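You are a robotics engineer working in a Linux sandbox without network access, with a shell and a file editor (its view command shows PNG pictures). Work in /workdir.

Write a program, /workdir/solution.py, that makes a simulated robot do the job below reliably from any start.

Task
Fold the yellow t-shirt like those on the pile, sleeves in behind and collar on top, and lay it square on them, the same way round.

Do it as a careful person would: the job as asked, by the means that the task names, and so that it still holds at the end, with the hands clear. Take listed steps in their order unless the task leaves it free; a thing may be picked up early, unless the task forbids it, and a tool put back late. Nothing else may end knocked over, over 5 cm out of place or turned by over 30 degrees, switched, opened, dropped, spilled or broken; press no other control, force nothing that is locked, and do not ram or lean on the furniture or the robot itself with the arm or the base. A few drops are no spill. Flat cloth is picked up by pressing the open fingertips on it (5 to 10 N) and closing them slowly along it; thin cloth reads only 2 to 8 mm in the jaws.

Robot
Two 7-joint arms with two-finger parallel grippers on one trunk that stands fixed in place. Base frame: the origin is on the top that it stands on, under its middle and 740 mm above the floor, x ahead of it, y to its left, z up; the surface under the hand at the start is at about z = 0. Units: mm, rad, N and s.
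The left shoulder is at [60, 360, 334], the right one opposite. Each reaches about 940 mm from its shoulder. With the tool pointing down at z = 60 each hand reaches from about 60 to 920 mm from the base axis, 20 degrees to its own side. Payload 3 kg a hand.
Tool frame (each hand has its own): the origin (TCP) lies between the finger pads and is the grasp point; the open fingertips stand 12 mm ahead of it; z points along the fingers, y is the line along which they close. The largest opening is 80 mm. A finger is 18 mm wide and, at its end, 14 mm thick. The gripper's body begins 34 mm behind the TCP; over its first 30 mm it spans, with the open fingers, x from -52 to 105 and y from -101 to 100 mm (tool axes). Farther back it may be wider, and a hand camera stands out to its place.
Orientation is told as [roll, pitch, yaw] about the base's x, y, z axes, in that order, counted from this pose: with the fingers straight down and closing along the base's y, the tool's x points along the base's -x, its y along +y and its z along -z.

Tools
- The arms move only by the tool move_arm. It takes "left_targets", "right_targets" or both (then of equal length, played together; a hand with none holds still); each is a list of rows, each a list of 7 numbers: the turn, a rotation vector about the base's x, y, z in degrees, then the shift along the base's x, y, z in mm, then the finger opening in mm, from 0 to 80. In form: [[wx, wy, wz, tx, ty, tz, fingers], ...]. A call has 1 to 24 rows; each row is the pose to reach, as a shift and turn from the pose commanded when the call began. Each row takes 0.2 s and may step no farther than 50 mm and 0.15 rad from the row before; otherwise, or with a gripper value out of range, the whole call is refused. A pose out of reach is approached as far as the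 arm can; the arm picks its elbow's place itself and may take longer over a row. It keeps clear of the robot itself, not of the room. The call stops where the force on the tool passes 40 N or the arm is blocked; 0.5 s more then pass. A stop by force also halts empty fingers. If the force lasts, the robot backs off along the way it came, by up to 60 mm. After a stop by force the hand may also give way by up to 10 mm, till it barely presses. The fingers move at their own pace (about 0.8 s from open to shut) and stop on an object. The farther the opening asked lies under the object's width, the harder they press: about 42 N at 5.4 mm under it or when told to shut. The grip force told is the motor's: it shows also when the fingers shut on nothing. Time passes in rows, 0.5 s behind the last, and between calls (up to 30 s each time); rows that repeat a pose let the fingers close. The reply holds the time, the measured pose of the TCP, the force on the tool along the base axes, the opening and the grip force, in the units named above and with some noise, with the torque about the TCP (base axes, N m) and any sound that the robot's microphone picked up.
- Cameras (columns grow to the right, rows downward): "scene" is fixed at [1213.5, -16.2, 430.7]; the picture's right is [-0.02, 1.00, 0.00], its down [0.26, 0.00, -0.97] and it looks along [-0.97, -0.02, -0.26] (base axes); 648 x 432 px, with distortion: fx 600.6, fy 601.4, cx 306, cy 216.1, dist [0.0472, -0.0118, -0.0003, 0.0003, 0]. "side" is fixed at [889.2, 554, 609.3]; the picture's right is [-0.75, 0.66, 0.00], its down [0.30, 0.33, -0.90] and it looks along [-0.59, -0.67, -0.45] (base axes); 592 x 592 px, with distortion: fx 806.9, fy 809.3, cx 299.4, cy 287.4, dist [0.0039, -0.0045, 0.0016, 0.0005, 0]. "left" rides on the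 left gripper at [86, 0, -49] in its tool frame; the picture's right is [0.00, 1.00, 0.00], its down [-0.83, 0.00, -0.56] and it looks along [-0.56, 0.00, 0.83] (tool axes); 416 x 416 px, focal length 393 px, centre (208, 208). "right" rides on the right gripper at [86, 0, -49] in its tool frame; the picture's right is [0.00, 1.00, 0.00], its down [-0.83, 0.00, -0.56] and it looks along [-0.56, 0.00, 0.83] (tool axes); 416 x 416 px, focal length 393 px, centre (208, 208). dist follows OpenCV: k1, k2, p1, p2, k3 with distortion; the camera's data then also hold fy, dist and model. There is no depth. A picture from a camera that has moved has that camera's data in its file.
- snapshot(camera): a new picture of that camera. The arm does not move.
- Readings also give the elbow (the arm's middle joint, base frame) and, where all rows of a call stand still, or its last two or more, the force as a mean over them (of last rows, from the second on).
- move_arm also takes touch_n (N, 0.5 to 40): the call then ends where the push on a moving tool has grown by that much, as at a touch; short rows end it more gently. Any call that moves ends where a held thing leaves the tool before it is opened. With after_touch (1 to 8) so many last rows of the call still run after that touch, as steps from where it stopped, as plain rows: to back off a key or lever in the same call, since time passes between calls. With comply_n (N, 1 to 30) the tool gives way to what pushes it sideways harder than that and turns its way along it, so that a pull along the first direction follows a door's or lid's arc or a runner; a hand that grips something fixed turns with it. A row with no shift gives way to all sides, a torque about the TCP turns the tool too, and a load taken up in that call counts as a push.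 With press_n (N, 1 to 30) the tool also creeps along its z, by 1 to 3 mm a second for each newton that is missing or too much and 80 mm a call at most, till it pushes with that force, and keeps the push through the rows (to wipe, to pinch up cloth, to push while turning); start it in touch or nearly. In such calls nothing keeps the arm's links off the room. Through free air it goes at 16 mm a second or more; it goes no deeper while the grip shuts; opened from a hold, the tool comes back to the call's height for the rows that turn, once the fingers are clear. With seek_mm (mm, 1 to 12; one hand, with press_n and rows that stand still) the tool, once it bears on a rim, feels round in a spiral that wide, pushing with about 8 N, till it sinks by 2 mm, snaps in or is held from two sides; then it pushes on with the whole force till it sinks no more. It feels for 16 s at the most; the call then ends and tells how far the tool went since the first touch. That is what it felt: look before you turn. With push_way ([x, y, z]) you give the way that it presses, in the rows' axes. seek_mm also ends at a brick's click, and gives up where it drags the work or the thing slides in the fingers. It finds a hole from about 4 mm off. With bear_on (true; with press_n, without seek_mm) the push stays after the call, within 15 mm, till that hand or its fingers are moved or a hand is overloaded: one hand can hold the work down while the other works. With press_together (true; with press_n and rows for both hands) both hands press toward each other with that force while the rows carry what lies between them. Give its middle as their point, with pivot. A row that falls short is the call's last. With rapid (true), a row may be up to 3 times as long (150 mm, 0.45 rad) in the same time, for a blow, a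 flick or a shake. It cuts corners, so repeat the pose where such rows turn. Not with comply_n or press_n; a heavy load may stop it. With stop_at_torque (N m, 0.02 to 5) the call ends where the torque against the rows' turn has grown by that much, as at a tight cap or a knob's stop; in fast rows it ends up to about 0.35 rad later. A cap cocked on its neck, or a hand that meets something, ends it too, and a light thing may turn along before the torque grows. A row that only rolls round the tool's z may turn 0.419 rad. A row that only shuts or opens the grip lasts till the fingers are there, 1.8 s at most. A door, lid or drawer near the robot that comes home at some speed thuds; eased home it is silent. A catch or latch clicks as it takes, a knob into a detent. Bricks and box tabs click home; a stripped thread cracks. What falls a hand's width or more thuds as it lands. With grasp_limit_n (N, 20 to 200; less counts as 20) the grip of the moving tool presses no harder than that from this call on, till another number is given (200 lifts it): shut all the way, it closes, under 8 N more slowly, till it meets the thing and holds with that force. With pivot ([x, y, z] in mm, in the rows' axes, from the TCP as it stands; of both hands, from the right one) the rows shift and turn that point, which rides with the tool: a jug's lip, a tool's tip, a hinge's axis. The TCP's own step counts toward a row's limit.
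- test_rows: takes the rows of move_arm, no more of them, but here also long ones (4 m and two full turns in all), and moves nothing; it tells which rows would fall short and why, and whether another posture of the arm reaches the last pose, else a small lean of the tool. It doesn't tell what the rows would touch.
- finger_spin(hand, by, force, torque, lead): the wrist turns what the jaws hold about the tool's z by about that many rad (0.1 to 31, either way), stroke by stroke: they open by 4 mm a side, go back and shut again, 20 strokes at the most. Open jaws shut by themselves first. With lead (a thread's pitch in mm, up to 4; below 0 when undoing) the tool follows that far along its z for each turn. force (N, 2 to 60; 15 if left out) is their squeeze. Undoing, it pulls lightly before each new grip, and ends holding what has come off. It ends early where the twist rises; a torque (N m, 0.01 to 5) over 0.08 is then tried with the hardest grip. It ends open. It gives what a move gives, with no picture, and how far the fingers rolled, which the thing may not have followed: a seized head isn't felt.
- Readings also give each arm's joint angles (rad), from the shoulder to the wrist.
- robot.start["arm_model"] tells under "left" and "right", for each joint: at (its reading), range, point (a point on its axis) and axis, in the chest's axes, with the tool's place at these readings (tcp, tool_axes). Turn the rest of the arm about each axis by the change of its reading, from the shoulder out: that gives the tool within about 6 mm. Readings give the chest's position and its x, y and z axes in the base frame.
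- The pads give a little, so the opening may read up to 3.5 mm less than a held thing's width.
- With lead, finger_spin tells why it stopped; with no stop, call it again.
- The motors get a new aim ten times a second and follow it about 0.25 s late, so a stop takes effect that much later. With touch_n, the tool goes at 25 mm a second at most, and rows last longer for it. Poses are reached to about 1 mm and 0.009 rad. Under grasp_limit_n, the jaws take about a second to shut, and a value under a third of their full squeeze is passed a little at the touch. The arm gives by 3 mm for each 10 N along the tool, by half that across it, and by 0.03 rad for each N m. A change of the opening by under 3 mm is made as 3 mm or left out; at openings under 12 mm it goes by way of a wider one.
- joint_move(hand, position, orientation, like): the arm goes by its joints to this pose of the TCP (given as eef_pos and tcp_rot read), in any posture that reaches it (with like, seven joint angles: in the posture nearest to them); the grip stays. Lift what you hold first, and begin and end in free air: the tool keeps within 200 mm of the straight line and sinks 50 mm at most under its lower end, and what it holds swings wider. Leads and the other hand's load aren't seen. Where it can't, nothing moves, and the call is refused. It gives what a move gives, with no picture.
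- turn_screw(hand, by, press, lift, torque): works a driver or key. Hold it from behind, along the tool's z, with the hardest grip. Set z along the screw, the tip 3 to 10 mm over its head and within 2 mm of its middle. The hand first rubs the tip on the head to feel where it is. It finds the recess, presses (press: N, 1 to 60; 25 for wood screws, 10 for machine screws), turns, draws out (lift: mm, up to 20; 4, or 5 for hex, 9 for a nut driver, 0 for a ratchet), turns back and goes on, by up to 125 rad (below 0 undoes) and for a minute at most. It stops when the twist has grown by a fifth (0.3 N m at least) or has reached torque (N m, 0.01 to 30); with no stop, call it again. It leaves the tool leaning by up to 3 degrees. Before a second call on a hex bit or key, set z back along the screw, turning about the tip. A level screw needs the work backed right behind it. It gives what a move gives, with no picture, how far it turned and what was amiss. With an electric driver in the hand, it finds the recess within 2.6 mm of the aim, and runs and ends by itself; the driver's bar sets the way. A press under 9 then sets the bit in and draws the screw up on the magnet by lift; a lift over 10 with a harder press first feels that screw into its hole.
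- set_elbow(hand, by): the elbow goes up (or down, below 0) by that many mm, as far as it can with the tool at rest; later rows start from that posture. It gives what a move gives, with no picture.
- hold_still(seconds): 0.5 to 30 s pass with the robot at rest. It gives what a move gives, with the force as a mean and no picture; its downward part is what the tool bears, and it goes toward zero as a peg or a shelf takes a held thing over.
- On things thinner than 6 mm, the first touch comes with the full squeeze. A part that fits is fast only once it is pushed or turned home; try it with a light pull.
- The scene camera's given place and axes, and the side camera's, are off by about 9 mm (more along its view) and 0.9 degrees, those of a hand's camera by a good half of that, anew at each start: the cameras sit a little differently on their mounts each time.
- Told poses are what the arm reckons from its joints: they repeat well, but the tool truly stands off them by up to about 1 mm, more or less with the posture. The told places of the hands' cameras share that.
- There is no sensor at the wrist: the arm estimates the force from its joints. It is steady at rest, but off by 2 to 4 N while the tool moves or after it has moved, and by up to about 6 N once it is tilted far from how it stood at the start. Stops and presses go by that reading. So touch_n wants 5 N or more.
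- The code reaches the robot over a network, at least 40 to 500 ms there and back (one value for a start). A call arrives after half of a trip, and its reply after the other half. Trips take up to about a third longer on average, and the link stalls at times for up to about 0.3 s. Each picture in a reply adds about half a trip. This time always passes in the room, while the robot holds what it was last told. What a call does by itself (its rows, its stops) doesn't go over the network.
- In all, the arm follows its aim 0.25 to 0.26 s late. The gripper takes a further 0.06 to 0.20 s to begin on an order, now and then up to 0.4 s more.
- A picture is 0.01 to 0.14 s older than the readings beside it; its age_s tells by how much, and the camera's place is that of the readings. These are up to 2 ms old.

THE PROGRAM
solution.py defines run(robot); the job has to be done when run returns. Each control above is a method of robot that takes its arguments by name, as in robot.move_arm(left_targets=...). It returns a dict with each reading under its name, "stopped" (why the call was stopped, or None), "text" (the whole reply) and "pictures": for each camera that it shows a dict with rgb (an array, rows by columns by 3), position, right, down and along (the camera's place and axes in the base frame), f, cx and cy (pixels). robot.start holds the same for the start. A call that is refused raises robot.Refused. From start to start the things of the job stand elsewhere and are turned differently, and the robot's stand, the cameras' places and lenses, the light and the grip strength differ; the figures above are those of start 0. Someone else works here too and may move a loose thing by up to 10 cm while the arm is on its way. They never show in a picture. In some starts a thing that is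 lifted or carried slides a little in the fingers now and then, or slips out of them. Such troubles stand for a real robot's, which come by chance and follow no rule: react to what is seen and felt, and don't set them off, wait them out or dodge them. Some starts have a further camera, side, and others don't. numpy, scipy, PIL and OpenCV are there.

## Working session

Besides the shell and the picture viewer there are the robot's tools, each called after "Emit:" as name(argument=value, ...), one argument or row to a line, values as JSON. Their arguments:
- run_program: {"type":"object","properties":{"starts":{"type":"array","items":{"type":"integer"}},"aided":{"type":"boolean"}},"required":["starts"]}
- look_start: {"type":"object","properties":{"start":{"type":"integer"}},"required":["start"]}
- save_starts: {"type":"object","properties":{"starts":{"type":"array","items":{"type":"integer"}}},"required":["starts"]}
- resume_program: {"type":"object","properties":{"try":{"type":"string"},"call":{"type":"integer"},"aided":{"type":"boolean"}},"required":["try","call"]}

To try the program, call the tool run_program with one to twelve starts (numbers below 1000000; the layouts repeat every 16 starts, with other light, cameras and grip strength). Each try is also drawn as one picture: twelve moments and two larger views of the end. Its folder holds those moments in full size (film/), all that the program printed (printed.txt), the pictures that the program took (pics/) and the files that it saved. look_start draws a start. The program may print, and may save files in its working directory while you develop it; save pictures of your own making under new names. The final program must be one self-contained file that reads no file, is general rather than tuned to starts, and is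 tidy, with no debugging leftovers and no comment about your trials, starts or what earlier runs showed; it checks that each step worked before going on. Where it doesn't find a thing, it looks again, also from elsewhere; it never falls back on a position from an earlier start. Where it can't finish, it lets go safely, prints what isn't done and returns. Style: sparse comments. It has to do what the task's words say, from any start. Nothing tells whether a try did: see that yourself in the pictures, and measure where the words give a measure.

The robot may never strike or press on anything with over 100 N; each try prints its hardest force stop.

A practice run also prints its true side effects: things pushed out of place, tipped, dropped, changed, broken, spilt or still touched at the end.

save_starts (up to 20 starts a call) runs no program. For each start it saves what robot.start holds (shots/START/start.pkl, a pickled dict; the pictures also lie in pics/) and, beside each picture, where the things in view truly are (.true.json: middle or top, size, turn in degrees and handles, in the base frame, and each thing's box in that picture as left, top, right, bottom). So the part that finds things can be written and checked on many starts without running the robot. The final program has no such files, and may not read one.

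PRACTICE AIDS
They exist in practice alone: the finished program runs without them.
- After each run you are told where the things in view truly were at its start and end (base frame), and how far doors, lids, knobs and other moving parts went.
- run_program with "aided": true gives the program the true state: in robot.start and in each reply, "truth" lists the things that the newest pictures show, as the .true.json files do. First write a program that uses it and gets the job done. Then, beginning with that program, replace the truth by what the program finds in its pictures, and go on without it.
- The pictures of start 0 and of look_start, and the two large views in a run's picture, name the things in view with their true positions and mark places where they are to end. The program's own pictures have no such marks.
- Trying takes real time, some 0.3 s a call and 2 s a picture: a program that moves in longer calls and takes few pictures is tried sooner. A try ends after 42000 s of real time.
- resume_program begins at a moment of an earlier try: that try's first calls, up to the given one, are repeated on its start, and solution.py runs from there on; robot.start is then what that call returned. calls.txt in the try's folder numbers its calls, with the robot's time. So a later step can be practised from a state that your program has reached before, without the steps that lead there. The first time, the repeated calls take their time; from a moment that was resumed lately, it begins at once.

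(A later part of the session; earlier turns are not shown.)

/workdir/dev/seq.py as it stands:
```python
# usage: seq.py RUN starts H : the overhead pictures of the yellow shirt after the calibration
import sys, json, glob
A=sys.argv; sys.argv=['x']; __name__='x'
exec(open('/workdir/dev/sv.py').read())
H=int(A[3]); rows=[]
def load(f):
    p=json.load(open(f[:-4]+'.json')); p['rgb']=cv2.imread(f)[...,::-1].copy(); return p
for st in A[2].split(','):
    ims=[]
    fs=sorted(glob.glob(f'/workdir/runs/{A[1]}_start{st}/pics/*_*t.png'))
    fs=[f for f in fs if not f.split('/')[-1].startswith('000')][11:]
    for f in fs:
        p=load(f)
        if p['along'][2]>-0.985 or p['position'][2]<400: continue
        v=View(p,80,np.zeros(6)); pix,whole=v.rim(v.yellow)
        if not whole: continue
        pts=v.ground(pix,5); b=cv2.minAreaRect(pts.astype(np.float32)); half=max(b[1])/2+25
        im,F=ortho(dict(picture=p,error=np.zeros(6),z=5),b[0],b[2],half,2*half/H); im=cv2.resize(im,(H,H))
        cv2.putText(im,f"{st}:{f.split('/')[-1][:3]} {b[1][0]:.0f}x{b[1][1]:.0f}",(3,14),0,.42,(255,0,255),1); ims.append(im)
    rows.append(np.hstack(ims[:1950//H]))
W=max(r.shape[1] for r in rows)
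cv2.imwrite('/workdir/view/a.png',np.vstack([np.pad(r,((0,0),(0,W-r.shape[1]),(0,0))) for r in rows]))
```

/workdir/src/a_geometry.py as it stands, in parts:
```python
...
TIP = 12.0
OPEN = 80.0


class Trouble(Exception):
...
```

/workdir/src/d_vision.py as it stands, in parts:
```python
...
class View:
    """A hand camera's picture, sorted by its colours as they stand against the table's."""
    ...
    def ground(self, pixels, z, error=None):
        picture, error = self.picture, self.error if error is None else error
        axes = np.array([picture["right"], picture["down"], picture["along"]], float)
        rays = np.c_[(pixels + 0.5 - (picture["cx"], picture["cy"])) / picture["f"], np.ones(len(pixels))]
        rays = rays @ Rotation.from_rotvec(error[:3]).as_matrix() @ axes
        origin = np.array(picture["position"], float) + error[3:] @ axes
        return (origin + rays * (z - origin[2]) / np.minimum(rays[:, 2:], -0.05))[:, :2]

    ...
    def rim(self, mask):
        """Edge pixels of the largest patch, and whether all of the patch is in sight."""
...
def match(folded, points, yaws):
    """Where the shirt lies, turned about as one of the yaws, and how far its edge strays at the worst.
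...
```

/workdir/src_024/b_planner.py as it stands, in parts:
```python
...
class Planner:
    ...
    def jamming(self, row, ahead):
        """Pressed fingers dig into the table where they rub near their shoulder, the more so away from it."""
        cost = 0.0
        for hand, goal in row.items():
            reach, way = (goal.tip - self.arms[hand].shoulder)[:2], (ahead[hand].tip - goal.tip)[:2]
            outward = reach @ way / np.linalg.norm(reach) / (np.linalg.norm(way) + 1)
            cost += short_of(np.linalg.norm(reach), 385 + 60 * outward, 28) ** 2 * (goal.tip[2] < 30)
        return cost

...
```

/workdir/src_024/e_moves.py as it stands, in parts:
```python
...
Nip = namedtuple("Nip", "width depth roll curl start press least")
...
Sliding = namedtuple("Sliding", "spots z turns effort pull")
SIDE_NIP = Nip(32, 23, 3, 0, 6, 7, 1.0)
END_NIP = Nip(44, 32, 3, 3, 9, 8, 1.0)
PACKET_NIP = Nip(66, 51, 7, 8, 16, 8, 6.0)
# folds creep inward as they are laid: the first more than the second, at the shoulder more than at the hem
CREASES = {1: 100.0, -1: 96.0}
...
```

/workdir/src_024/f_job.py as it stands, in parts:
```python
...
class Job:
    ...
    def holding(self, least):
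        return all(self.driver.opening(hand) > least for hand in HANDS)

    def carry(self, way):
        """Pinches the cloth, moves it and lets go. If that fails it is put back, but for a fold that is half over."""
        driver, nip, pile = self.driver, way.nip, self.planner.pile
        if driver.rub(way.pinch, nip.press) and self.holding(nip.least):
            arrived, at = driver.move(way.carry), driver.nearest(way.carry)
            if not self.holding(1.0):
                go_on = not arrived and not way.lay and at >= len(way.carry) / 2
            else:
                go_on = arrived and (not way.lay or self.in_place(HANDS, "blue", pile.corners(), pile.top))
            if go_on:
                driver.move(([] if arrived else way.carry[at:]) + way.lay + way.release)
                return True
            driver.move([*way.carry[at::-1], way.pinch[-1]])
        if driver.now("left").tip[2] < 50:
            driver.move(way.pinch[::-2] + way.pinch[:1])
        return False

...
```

```bash
cd /workdir && sed -i 's/\[11:\]$/[11:]; skip=int(A[4]) if len(A)>4 else 0/; s/ims\[:1950\/\/H\]/ims[skip:skip+1950\/\/H]/' dev/seq.py && python3 dev/seq.py 025 1008,1018,1010 380 3
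```

```text
(no output)
```

View /workdir/view/a.png

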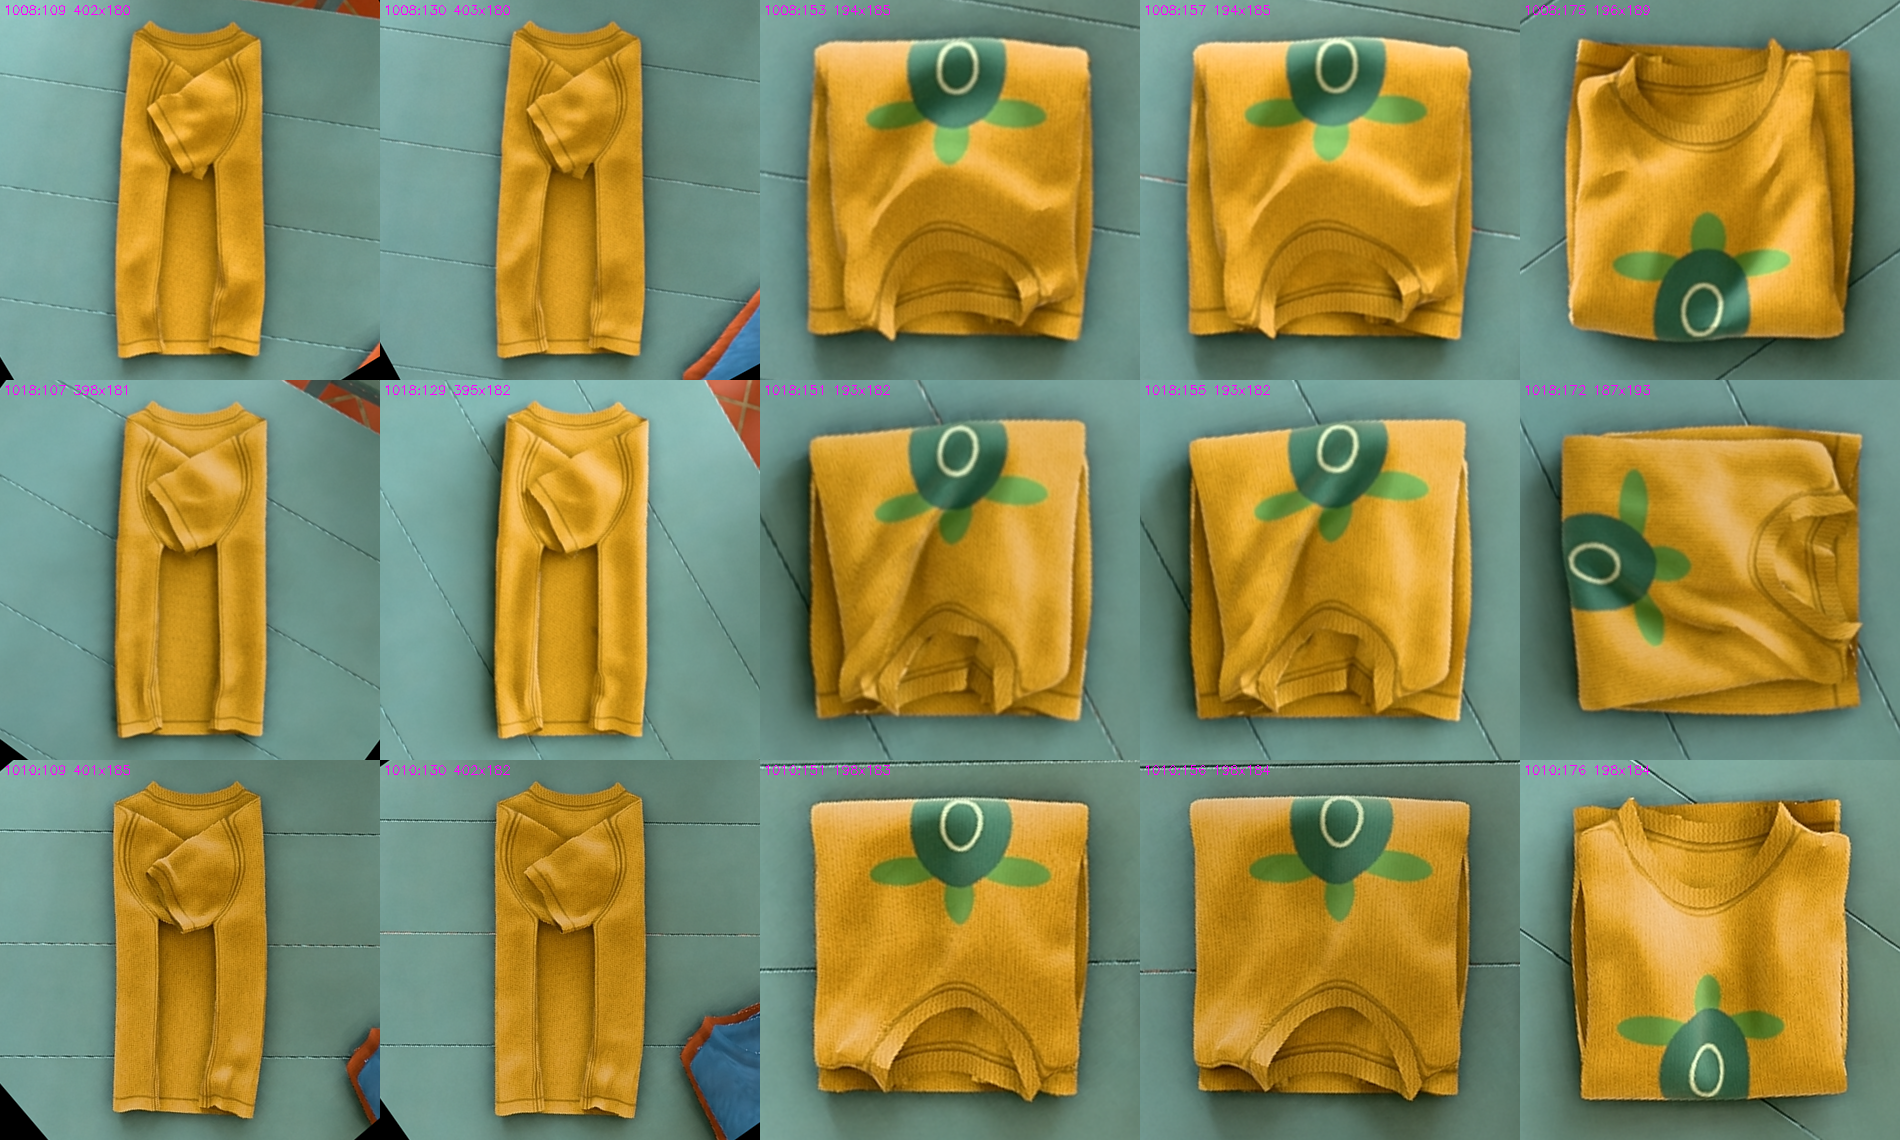

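```bash
cd /workdir && grep -c . runs/022_start*/log.txt >/dev/null; for f in runs/02[234]_start*/log.txt; do echo "$(echo $f | cut -d/ -f2) $(grep 'MATCH (1, -1)' $f | awk '{print}' | sort -k7 | tail -1 | cut -d']' -f2-)"; done; python3 - <<'EOF'
import sys, json, glob
sys.argv=['x']; __name__='x'
exec(open('/workdir/dev/sv.py').read())
def load(f):
    p=json.load(open(f[:-4]+'.json')); p['rgb']=cv2.imread(f)[...,::-1].copy(); return p
for d in sorted(glob.glob('/workdir/runs/025_start*')):
    fs=sorted(glob.glob(d+'/pics/*_*t.png'))[13:]; out=[]
    for f in fs:
        p=load(f)
        if p['along'][2]>-0.985 or p['position'][2]<560: continue
        v=View(p,80,np.zeros(6)); pix,whole=v.rim(v.yellow)
        if not whole: continue
        pts=v.ground(pix,4)
        (c,s),fo=min(((match(fo,pts,range(0,360,10)),fo) for fo in ((),(1,),(1,-1))),key=lambda i:i[0][1])
        o=c.outline; e=lambda s:[int((s*o[np.abs(o[:,0]-u)<5,1]).max(initial=0)) for u in (-180,-80,20,100,150)]
        if fo: out.append([e(s) for s in fo])
    print(d[-4:],out[0],out[-1])
EOF
```

```text
022_start193  -14.3 stray 4.7 [86, 89, 89, 88, 86] [88, 88, 87, 88, 87]
022_start194  37.8 stray 5.6 [86, 88, 85, 85, 83] [84, 88, 86, 85, 83]
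022_start195  -114.3 stray 6.0 [84, 85, 84, 84, 83] [85, 85, 84, 85, 84]
022_start202  61.0 stray 8.7 [82, 88, 89, 88, 87] [82, 89, 88, 88, 87]
022_start203  65.9 stray 5.6 [85, 87, 86, 85, 83] [85, 88, 85, 86, 84]
022_start205  13.0 stray 5.6 [87, 90, 89, 86, 84] [87, 90, 89, 87, 84]
022_start207  58.5 stray 11.4 [83, 90, 89, 90, 89] [84, 89, 90, 89, 86]
022_start208  52.0 stray 4.7 [80, 84, 86, 86, 86] [81, 85, 86, 87, 87]
022_start900  14.7 stray 5.6 [83, 88, 89, 90, 88] [85, 87, 88, 91, 90]
022_start902  13.9 stray 5.4 [86, 88, 88, 86, 84] [88, 87, 86, 88, 87]
022_start903  4.1 stray 9.3 [85, 89, 88, 89, 87] [87, 89, 88, 88, 89]
022_start910 
023_start194  38.9 stray 6.2 [87, 88, 86, 84, 82] [89, 88, 85, 85, 83]
023_start207  56.4 stray 6.9 [86, 89, 89, 88, 86] [86, 89, 88, 88, 87]
023_start208  51.5 stray 6.7 [85, 89, 88, 85, 82] [88, 89, 85, 86, 87]
023_start915  141.7 stray 5.5 [86, 89, 89, 87, 86] [87, 89, 87, 88, 88]
023_start916  9.7 stray 7.9 [81, 86, 86, 84, 81] [83, 85, 84, 84, 83]
023_start917  7.7 stray 5.9 [87, 90, 90, 90, 88] [87, 90, 89, 90, 88]
023_start918  11.2 stray 11.5 [111, 103, 95, 89, 83] [105, 104, 97, 89, 84]
023_start919  3.7 stray 8.5 [83, 87, 88, 87, 85] [85, 88, 87, 87, 87]
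023_start921  161.9 stray 4.5 [84, 87, 86, 85, 83] [86, 86, 85, 86, 84]
023_start923  5.3 stray 7.3 [83, 87, 84, 80, 77] [86, 86, 82, 82, 81]
023_start924  12.8 stray 5.7 [83, 88, 88, 88, 86] [84, 88, 88, 88, 87]
023_start926  -14.6 stray 23.6 [88, 94, 100, 100, 81] [87, 96, 99, 100, 98]
024_start321  -13.7 stray 5.7 [83, 85, 86, 86, 85] [83, 85, 85, 86, 85]
024_start324  45.1 stray 8.7 [87, 88, 89, 91, 88] [84, 90, 90, 89, 88]
024_start325  -7.3 stray 6.9 [84, 84, 87, 87, 83] [83, 85, 84, 85, 89]
024_start328  174.8 stray 5.2 [84, 86, 86, 87, 87] [83, 86, 87, 88, 89]
024_start329  161.5 stray 5.4 [85, 87, 87, 87, 86] [86, 88, 86, 88, 89]
024_start330  29.6 stray 6.7 [85, 90, 90, 87, 83] [86, 91, 88, 87, 86]
024_start331  67.1 stray 7.7 [85, 89, 88, 85, 82] [87, 88, 86, 84, 83]
024_start332  15.9 stray 6.6 [85, 83, 83, 83, 82] [82, 85, 84, 82, 81]
024_start335  57.9 stray 5.5 [86, 87, 86, 86, 84] [86, 87, 86, 86, 86]
024_start918  14.7 stray 12.6 [86, 94, 96, 97, 97] [91, 94, 95, 97, 97]
024_start919  2.6 stray 6.5 [85, 87, 85, 83, 80] [85, 86, 84, 84, 82]
024_start926 
1008 [[84, 88, 84, 78, 73]] [[87, 90, 86, 82, 77], [86, 88, 85, 83, 81]]
1009 [[83, 86, 84, 81, 79]] [[82, 85, 88, 85, 84], [84, 86, 85, 86, 86]]
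1010 [[90, 94, 96, 98, 98]] [[88, 89, 89, 91, 91], [82, 91, 91, 89, 87]]
1011 [[95, 96, 98, 100, 99]] [[85, 89, 89, 91, 89], [86, 89, 89, 90, 89]]
1012 [[90, 94, 96, 96, 93]] [[90, 87, 88, 90, 88], [85, 90, 90, 87, 84]]
1013 [[93, 95, 96, 95, 94]] [[88, 89, 90, 92, 88], [85, 90, 90, 90, 88]]
1014 [[88, 93, 94, 95, 94]] [[86, 90, 92, 91, 89], [85, 92, 91, 90, 90]]
1015 [[92, 95, 95, 94, 91]] [[87, 91, 91, 92, 90], [85, 92, 91, 91, 91]]
1016 [[87, 89, 91, 92, 90]] [[83, 84, 85, 86, 84], [74, 86, 87, 84, 82]]
1017 [[86, 90, 91, 92, 92]] [[85, 87, 88, 89, 88], [86, 88, 87, 88, 88]]
1018 [[91, 92, 91, 86, 83]] [[86, 90, 91, 86, 83], [87, 91, 87, 87, 85]]
1019 [[84, 88, 89, 89, 89]] [[86, 90, 88, 86, 86], [86, 90, 87, 87, 86]]
```

```bash
cd /workdir && python3 - <<'EOF'
import re
def sub(f,a,b):
    s=open(f).read(); assert s.count(a)==1,(f,a); open(f,'w').write(s.replace(a,b))
sub('src/a_geometry.py','OPEN = 80.0\n','OPEN = 80.0\nEMPTY = 0.5\n')
sub('src/e_moves.py','Nip(32, 23, 3, 0, 6, 7, 1.0)','Nip(32, 23, 3, 0, 6, 7, EMPTY)')
sub('src/e_moves.py','Nip(44, 32, 3, 3, 9, 8, 1.0)','Nip(44, 32, 3, 3, 9, 8, EMPTY)')
sub('src/f_job.py','self.holding(1.0)','self.holding(EMPTY)')
sub('src/e_moves.py','# folds creep inward as they are laid: the first more than the second, at the shoulder more than at the hem','# the sides\' creases, in the order of folding, with an allowance for the cloth\'s creep')
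sub('src/b_planner.py','"""Pressed fingers dig into the table where they rub near their shoulder, the more so away from it."""','"""Cost of rubbing near the shoulder, where pressed fingers may dig into the table."""')
EOF
./mk.sh && diff solution_025.py solution.py; awk 'length>120' solution.py; python3 -m pyflakes solution.py 2>/dev/null; wc solution.py; cp solution.py solution_027.py
```

```text
19a20
> EMPTY = 0.5
271c272
<         """Pressed fingers dig into the table where they rub near their shoulder, the more so away from it."""
---
>         """Cost of rubbing near the shoulder, where pressed fingers may dig into the table."""
626,627c627,628
< SIDE_NIP = Nip(32, 23, 3, 0, 6, 7, 1.0)
< END_NIP = Nip(44, 32, 3, 3, 9, 8, 1.0)
---
> SIDE_NIP = Nip(32, 23, 3, 0, 6, 7, EMPTY)
> END_NIP = Nip(44, 32, 3, 3, 9, 8, EMPTY)
629c630
< # folds creep inward as they are laid: the first more than the second, at the shoulder more than at the hem
---
> # the sides' creases, in the order of folding, with an allowance for the cloth's creep
939c940
<             if not self.holding(1.0):
---
>             if not self.holding(EMPTY):
 1075  6275 51661 solution.py
```

Emit:
run_program(
  starts=[1020,1021,1022,1023,2048,2049,2050,2051,2052,2053,2054,2055],
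  aided=false,
)

```text
start 1020: the program ran to its end; ended at 373 s after 176 calls; force stops 0; side effects: none; picture: runs/027_start1020/film.png
truly, at the start (base frame, mm): yellow t-shirt middle [296.0, -41.0, 2.0], its own corners (two of the hem, then the upper outer ends) [[135.0, -238.0, 2.0], [60.0, 54.0, 3.0], [336.0, 207.0, 3.0], [451.0, -239.0, 3.0]], the middle of its top edge [470.0, 4.0, 2.0], 100% lying open; folded t-shirt middle [281.0, -464.0, 30.0], turned -57.0 degrees
truly, at the end (base frame, mm): yellow t-shirt middle [270.0, -474.0, 52.0], its own corners (two of the hem, then the upper outer ends) [[328.0, -388.0, 48.0], [362.0, -454.0, 48.0], [264.0, -433.0, 54.0], [248.0, -457.0, 46.0]], the middle of its top edge [338.0, -411.0, 50.0], 28% lying open; folded t-shirt middle [281.0, -464.0, 30.0], turned -57.0 degrees; folded t-shirt middle [281.0, -459.0, 10.0], turned -60.0 degrees

start 1021: the program ran to its end; ended at 419 s after 173 calls; force stops 2, the hardest at 56 N; side effects: none; picture: runs/027_start1021/film.png
truly, at the start (base frame, mm): yellow t-shirt middle [369.0, 47.0, 2.0], its own corners (two of the hem, then the upper outer ends) [[206.0, -148.0, 2.0], [133.0, 144.0, 3.0], [411.0, 295.0, 3.0], [522.0, -152.0, 3.0]], the middle of its top edge [543.0, 91.0, 2.0], 100% lying open; folded t-shirt middle [467.0, -354.0, 30.0], turned -125.0 degrees; folded t-shirt middle [468.0, -350.0, 10.0], turned -128.0 degrees
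truly, at the end (base frame, mm): yellow t-shirt middle [461.0, -347.0, 51.0], its own corners (two of the hem, then the upper outer ends) [[553.0, -366.0, 51.0], [508.0, -440.0, 50.0], [501.0, -332.0, 55.0], [464.0, -369.0, 45.0]], the middle of its top edge [543.0, -399.0, 47.0], 30% lying open; folded t-shirt middle [467.0, -354.0, 30.0], turned -125.0 degrees; folded t-shirt middle [468.0, -350.0, 10.0], turned -128.0 degrees

start 1022: the program ran to its end; ended at 313 s after 166 calls; force stops 0; side effects: none; picture: runs/027_start1022/film.png
truly, at the start (base frame, mm): yellow t-shirt middle [380.0, -3.0, 2.0], its own corners (two of the hem, then the upper outer ends) [[139.0, -82.0, 2.0], [234.0, 204.0, 3.0], [549.0, 183.0, 3.0], [404.0, -254.0, 3.0]], the middle of its top edge [551.0, -60.0, 2.0], 100% lying open; folded t-shirt middle [324.0, -410.0, 30.0], turned -66.0 degrees; folded t-shirt middle [326.0, -400.0, 10.0], turned -69.0 degrees
truly, at the end (base frame, mm): yellow t-shirt middle [313.0, -417.0, 52.0], its own corners (two of the hem, then the upper outer ends) [[386.0, -352.0, 50.0], [411.0, -408.0, 48.0], [318.0, -378.0, 64.0], [290.0, -387.0, 50.0]], the middle of its top edge [388.0, -371.0, 49.0], 27% lying open; folded t-shirt middle [324.0, -410.0, 30.0], turned -66.0 degrees; folded t-shirt middle [326.0, -400.0, 10.0], turned -69.0 degrees

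start 1023: the program ran to its end; ended at 385 s after 179 calls; force stops 0; side effects: none; picture: runs/027_start1023/film.png
truly, at the start (base frame, mm): yellow t-shirt middle [326.0, -101.0, 2.0], its own corners (two of the hem, then the upper outer ends) [[213.0, -328.0, 2.0], [75.0, -60.0, 3.0], [311.0, 150.0, 3.0], [521.0, -260.0, 3.0]], the middle of its top edge [487.0, -19.0, 2.0], 100% lying open; folded t-shirt middle [344.0, -564.0, 30.0], turned -50.0 degrees
truly, at the end (base frame, mm): yellow t-shirt middle [336.0, -569.0, 51.0], its own corners (two of the hem, then the upper outer ends) [[387.0, -475.0, 47.0], [432.0, -541.0, 49.0], [303.0, -536.0, 56.0], [379.0, -581.0, 47.0]], the middle of its top edge [402.0, -512.0, 48.0], 29% lying open; folded t-shirt middle [344.0, -564.0, 30.0], turned -50.0 degrees; folded t-shirt middle [343.0, -563.0, 10.0], turned -53.0 degrees

start 2048: the program ran to its end; ended at 385 s after 200 calls; force stops 0; side effects: none; picture: runs/027_start2048/film.png
truly, at the start (base frame, mm): yellow t-shirt middle [302.0, -37.0, 2.0], its own corners (two of the hem, then the upper outer ends) [[298.0, -291.0, 2.0], [58.0, -109.0, 2.0], [180.0, 183.0, 3.0], [546.0, -95.0, 3.0]], the middle of its top edge [411.0, 107.0, 2.0], 100% lying open; folded t-shirt middle [476.0, -429.0, 30.0], turned -80.0 degrees; folded t-shirt middle [474.0, -425.0, 10.0], turned -82.0 degrees
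truly, at the end (base frame, mm): yellow t-shirt middle [466.0, -433.0, 52.0], its own corners (two of the hem, then the upper outer ends) [[549.0, -383.0, 50.0], [569.0, -453.0, 49.0], [478.0, -403.0, 60.0], [446.0, -389.0, 49.0]], the middle of its top edge [551.0, -408.0, 47.0], 28% lying open; folded t-shirt middle [476.0, -429.0, 30.0], turned -80.0 degrees; folded t-shirt middle [474.0, -425.0, 10.0], turned -82.0 degrees

start 2049: the program ran to its end; ended at 364 s after 184 calls; force stops 1, the hardest at 53 N; side effects: none; picture: runs/027_start2049/film.png
truly, at the start (base frame, mm): yellow t-shirt middle [396.0, -105.0, 2.0], its own corners (two of the hem, then the upper outer ends) [[161.0, -202.0, 2.0], [233.0, 90.0, 2.0], [549.0, 94.0, 3.0], [439.0, -353.0, 3.0]], the middle of its top edge [571.0, -148.0, 2.0], 100% lying open; folded t-shirt middle [279.0, -448.0, 30.0], turned -90.0 degrees; folded t-shirt middle [284.0, -443.0, 10.0], turned -93.0 degrees
truly, at the end (base frame, mm): yellow t-shirt middle [267.0, -448.0, 52.0], its own corners (two of the hem, then the upper outer ends) [[360.0, -413.0, 48.0], [358.0, -493.0, 49.0], [280.0, -410.0, 63.0], [255.0, -408.0, 49.0]], the middle of its top edge [360.0, -452.0, 45.0], 28% lying open; folded t-shirt middle [279.0, -448.0, 30.0], turned -90.0 degrees; folded t-shirt middle [284.0, -443.0, 10.0], turned -93.0 degrees

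start 2050: the program ran to its end; ended at 402 s after 178 calls; force stops 0; side effects: none; picture: runs/027_start2050/film.png
truly, at the start (base frame, mm): yellow t-shirt middle [273.0, -49.0, 2.0], its own corners (two of the hem, then the upper outer ends) [[317.0, -299.0, 2.0], [47.0, -166.0, 3.0], [111.0, 144.0, 3.0], [524.0, -60.0, 3.0]], the middle of its top edge [353.0, 113.0, 2.0], 100% lying open; folded t-shirt middle [491.0, -379.0, 30.0], turned -22.0 degrees; folded t-shirt middle [485.0, -370.0, 10.0], turned -24.0 degrees
truly, at the end (base frame, mm): yellow t-shirt middle [482.0, -390.0, 53.0], its own corners (two of the hem, then the upper outer ends) [[490.0, -297.0, 46.0], [551.0, -317.0, 50.0], [455.0, -367.0, 71.0], [450.0, -373.0, 51.0]], the middle of its top edge [520.0, -309.0, 48.0], 27% lying open; folded t-shirt middle [491.0, -379.0, 30.0], turned -22.0 degrees; folded t-shirt middle [485.0, -370.0, 10.0], turned -24.0 degrees

start 2051: the program ran to its end; ended at 386 s after 166 calls; force stops 0; side effects: none; picture: runs/027_start2051/film.png
truly, at the start (base frame, mm): yellow t-shirt middle [277.0, 1.0, 2.0], its own corners (two of the hem, then the upper outer ends) [[463.0, 175.0, 2.0], [498.0, -124.0, 3.0], [204.0, -239.0, 3.0], [150.0, 218.0, 3.0]], the middle of its top edge [98.0, -20.0, 2.0], 100% lying open; folded t-shirt middle [402.0, 322.0, 30.0], turned 67.0 degrees; folded t-shirt middle [399.0, 320.0, 10.0], turned 64.0 degrees
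truly, at the end (base frame, mm): yellow t-shirt middle [410.0, 314.0, 52.0], its own corners (two of the hem, then the upper outer ends) [[308.0, 323.0, 57.0], [336.0, 386.0, 50.0], [388.0, 276.0, 60.0], [397.0, 280.0, 50.0]], the middle of its top edge [330.0, 348.0, 55.0], 27% lying open; folded t-shirt middle [402.0, 322.0, 30.0], turned 67.0 degrees; folded t-shirt middle [399.0, 320.0, 10.0], turned 64.0 degrees

start 2052: the program ran to its end; ended at 313 s after 163 calls; force stops 0; side effects: none; picture: runs/027_start2052/film.png
truly, at the start (base frame, mm): yellow t-shirt middle [411.0, -51.0, 2.0], its own corners (two of the hem, then the upper outer ends) [[253.0, -250.0, 2.0], [173.0, 40.0, 3.0], [447.0, 198.0, 3.0], [569.0, -246.0, 3.0]], the middle of its top edge [584.0, -3.0, 2.0], 100% lying open; folded t-shirt middle [279.0, -441.0, 30.0], turned -58.0 degrees; folded t-shirt middle [279.0, -436.0, 10.0], turned -61.0 degrees
truly, at the end (base frame, mm): yellow t-shirt middle [269.0, -449.0, 53.0], its own corners (two of the hem, then the upper outer ends) [[338.0, -374.0, 50.0], [370.0, -430.0, 54.0], [269.0, -412.0, 58.0], [265.0, -436.0, 46.0]], the middle of its top edge [347.0, -408.0, 54.0], 28% lying open; folded t-shirt middle [279.0, -441.0, 30.0], turned -58.0 degrees; folded t-shirt middle [279.0, -436.0, 10.0], turned -61.0 degrees

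start 2053: the program ran to its end; ended at 336 s after 147 calls; force stops 0; side effects: none; picture: runs/027_start2053/film.png
truly, at the start (base frame, mm): yellow t-shirt middle [424.0, -41.0, 2.0], its own corners (two of the hem, then the upper outer ends) [[243.0, -220.0, 2.0], [199.0, 78.0, 3.0], [490.0, 201.0, 3.0], [557.0, -254.0, 3.0]], the middle of its top edge [602.0, -15.0, 2.0], 100% lying open; folded t-shirt middle [316.0, -510.0, 30.0], turned -112.0 degrees; folded t-shirt middle [319.0, -508.0, 10.0], turned -114.0 degrees
truly, at the end (base frame, mm): yellow t-shirt middle [304.0, -505.0, 52.0], its own corners (two of the hem, then the upper outer ends) [[409.0, -512.0, 52.0], [379.0, -572.0, 49.0], [327.0, -469.0, 61.0], [298.0, -474.0, 46.0]], the middle of its top edge [388.0, -535.0, 60.0], 27% lying open; folded t-shirt middle [316.0, -510.0, 30.0], turned -112.0 degrees; folded t-shirt middle [319.0, -508.0, 10.0], turned -114.0 degrees

start 2054: the program ran to its end; ended at 310 s after 159 calls; force stops 0; side effects: none; picture: runs/027_start2054/film.png
truly, at the start (base frame, mm): yellow t-shirt middle [431.0, 19.0, 2.0], its own corners (two of the hem, then the upper outer ends) [[265.0, -174.0, 2.0], [197.0, 119.0, 3.0], [477.0, 266.0, 3.0], [581.0, -182.0, 3.0]], the middle of its top edge [606.0, 60.0, 2.0], 100% lying open; folded t-shirt middle [391.0, -389.0, 30.0], turned -77.0 degrees; folded t-shirt middle [395.0, -379.0, 10.0], turned -79.0 degrees
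truly, at the end (base frame, mm): yellow t-shirt middle [381.0, -392.0, 52.0], its own corners (two of the hem, then the upper outer ends) [[465.0, -333.0, 51.0], [483.0, -396.0, 49.0], [393.0, -360.0, 60.0], [357.0, -382.0, 46.0]], the middle of its top edge [466.0, -365.0, 48.0], 28% lying open; folded t-shirt middle [391.0, -389.0, 30.0], turned -77.0 degrees; folded t-shirt middle [395.0, -379.0, 10.0], turned -79.0 degrees

start 2055: the program ran to its end; ended at 325 s after 175 calls; force stops 0; side effects: none; picture: runs/027_start2055/film.png
truly, at the start (base frame, mm): yellow t-shirt middle [353.0, 19.0, 2.0], its own corners (two of the hem, then the upper outer ends) [[159.0, -145.0, 2.0], [138.0, 155.0, 3.0], [437.0, 256.0, 3.0], [470.0, -203.0, 3.0]], the middle of its top edge [532.0, 32.0, 2.0], 100% lying open; folded t-shirt middle [340.0, -435.0, 30.0], turned -68.0 degrees; folded t-shirt middle [342.0, -424.0, 10.0], turned -71.0 degrees
truly, at the end (base frame, mm): yellow t-shirt middle [326.0, -437.0, 52.0], its own corners (two of the hem, then the upper outer ends) [[404.0, -367.0, 49.0], [422.0, -430.0, 51.0], [325.0, -405.0, 57.0], [330.0, -412.0, 46.0]], the middle of its top edge [410.0, -401.0, 58.0], 28% lying open; folded t-shirt middle [340.0, -435.0, 30.0], turned -68.0 degrees; folded t-shirt middle [342.0, -424.0, 10.0], turned -71.0 degrees
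```

```bash
cd /workdir && cmp solution.py solution_027.py && echo same; for d in runs/027_*; do echo "$d: $(cat $d/printed.txt | tr '\n' ' ')"; done; python3 dev/meas.py 027 450 <<'EOF'
1020 281 -464 -57
1021 467 -354 -125
1022 324 -410 -66
1023 344 -564 -50
2048 476 -429 -80
2049 279 -448 -90
2050 491 -379 -22
2051 402 322 67
2052 279 -441 -58
2053 316 -510 -112
2054 391 -389 -77
2055 340 -435 -68
EOF
cp view/a.png view/b.png; python3 dev/seq.py 027 1020,1021,1022,1023,2048,2049,2050,2051,2052,2053,2054,2055 160
```

```text
same
runs/027_start1020: 
runs/027_start1021: 
runs/027_start1022: 
runs/027_start1023: 
runs/027_start2048: 
runs/027_start2049: 
runs/027_start2050: 
runs/027_start2051: 
runs/027_start2052: 
runs/027_start2053: 
runs/027_start2054: 
runs/027_start2055: 
1020 pile 188x172 (seen off truth 5 mm 0.5 deg) packet 196x182 edges out [-5.  5. 13.  8.] turn 1.7
1021 pile 186x171 (seen off truth 5 mm 0.1 deg) packet 203x188 edges out [12. 10.  6.  8.] turn 1.6
1022 pile 188x172 (seen off truth 3 mm -0.0 deg) packet 196x181 edges out [-2.  8.  8. 10.] turn 3.3
1023 pile 189x174 (seen off truth 8 mm 0.0 deg) packet 199x191 edges out [ 4. 13.  7.  8.] turn -2.3
2048 pile 187x172 (seen off truth 3 mm 0.6 deg) packet 198x183 edges out [10.  2. 11. 18.] turn 6.0
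2049 pile 191x175 (seen off truth 5 mm -0.2 deg) packet 202x187 edges out [3. 5. 7. 7.] turn 0.7
2050 pile 191x175 (seen off truth 2 mm 0.8 deg) packet 202x181 edges out [2. 4. 9. 2.] turn -0.1
2051 pile 187x172 (seen off truth 1 mm 0.5 deg) packet 197x179 edges out [2. 6. 8. 1.] turn 0.5
2052 pile 189x174 (seen off truth 6 mm -0.0 deg) packet 198x188 edges out [-1.  9. 10. 11.] turn -2.3
2053 pile 188x172 (seen off truth 2 mm 0.0 deg) packet 198x183 edges out [1. 5. 8. 5.] turn 0.4
2054 pile 190x174 (seen off truth 5 mm 0.9 deg) packet 197x192 edges out [4. 9. 5. 9.] turn 1.8
2055 pile 189x174 (seen off truth 8 mm 0.1 deg) packet 200x198 edges out [ 2. 17. 10.  7.] turn -1.6
```

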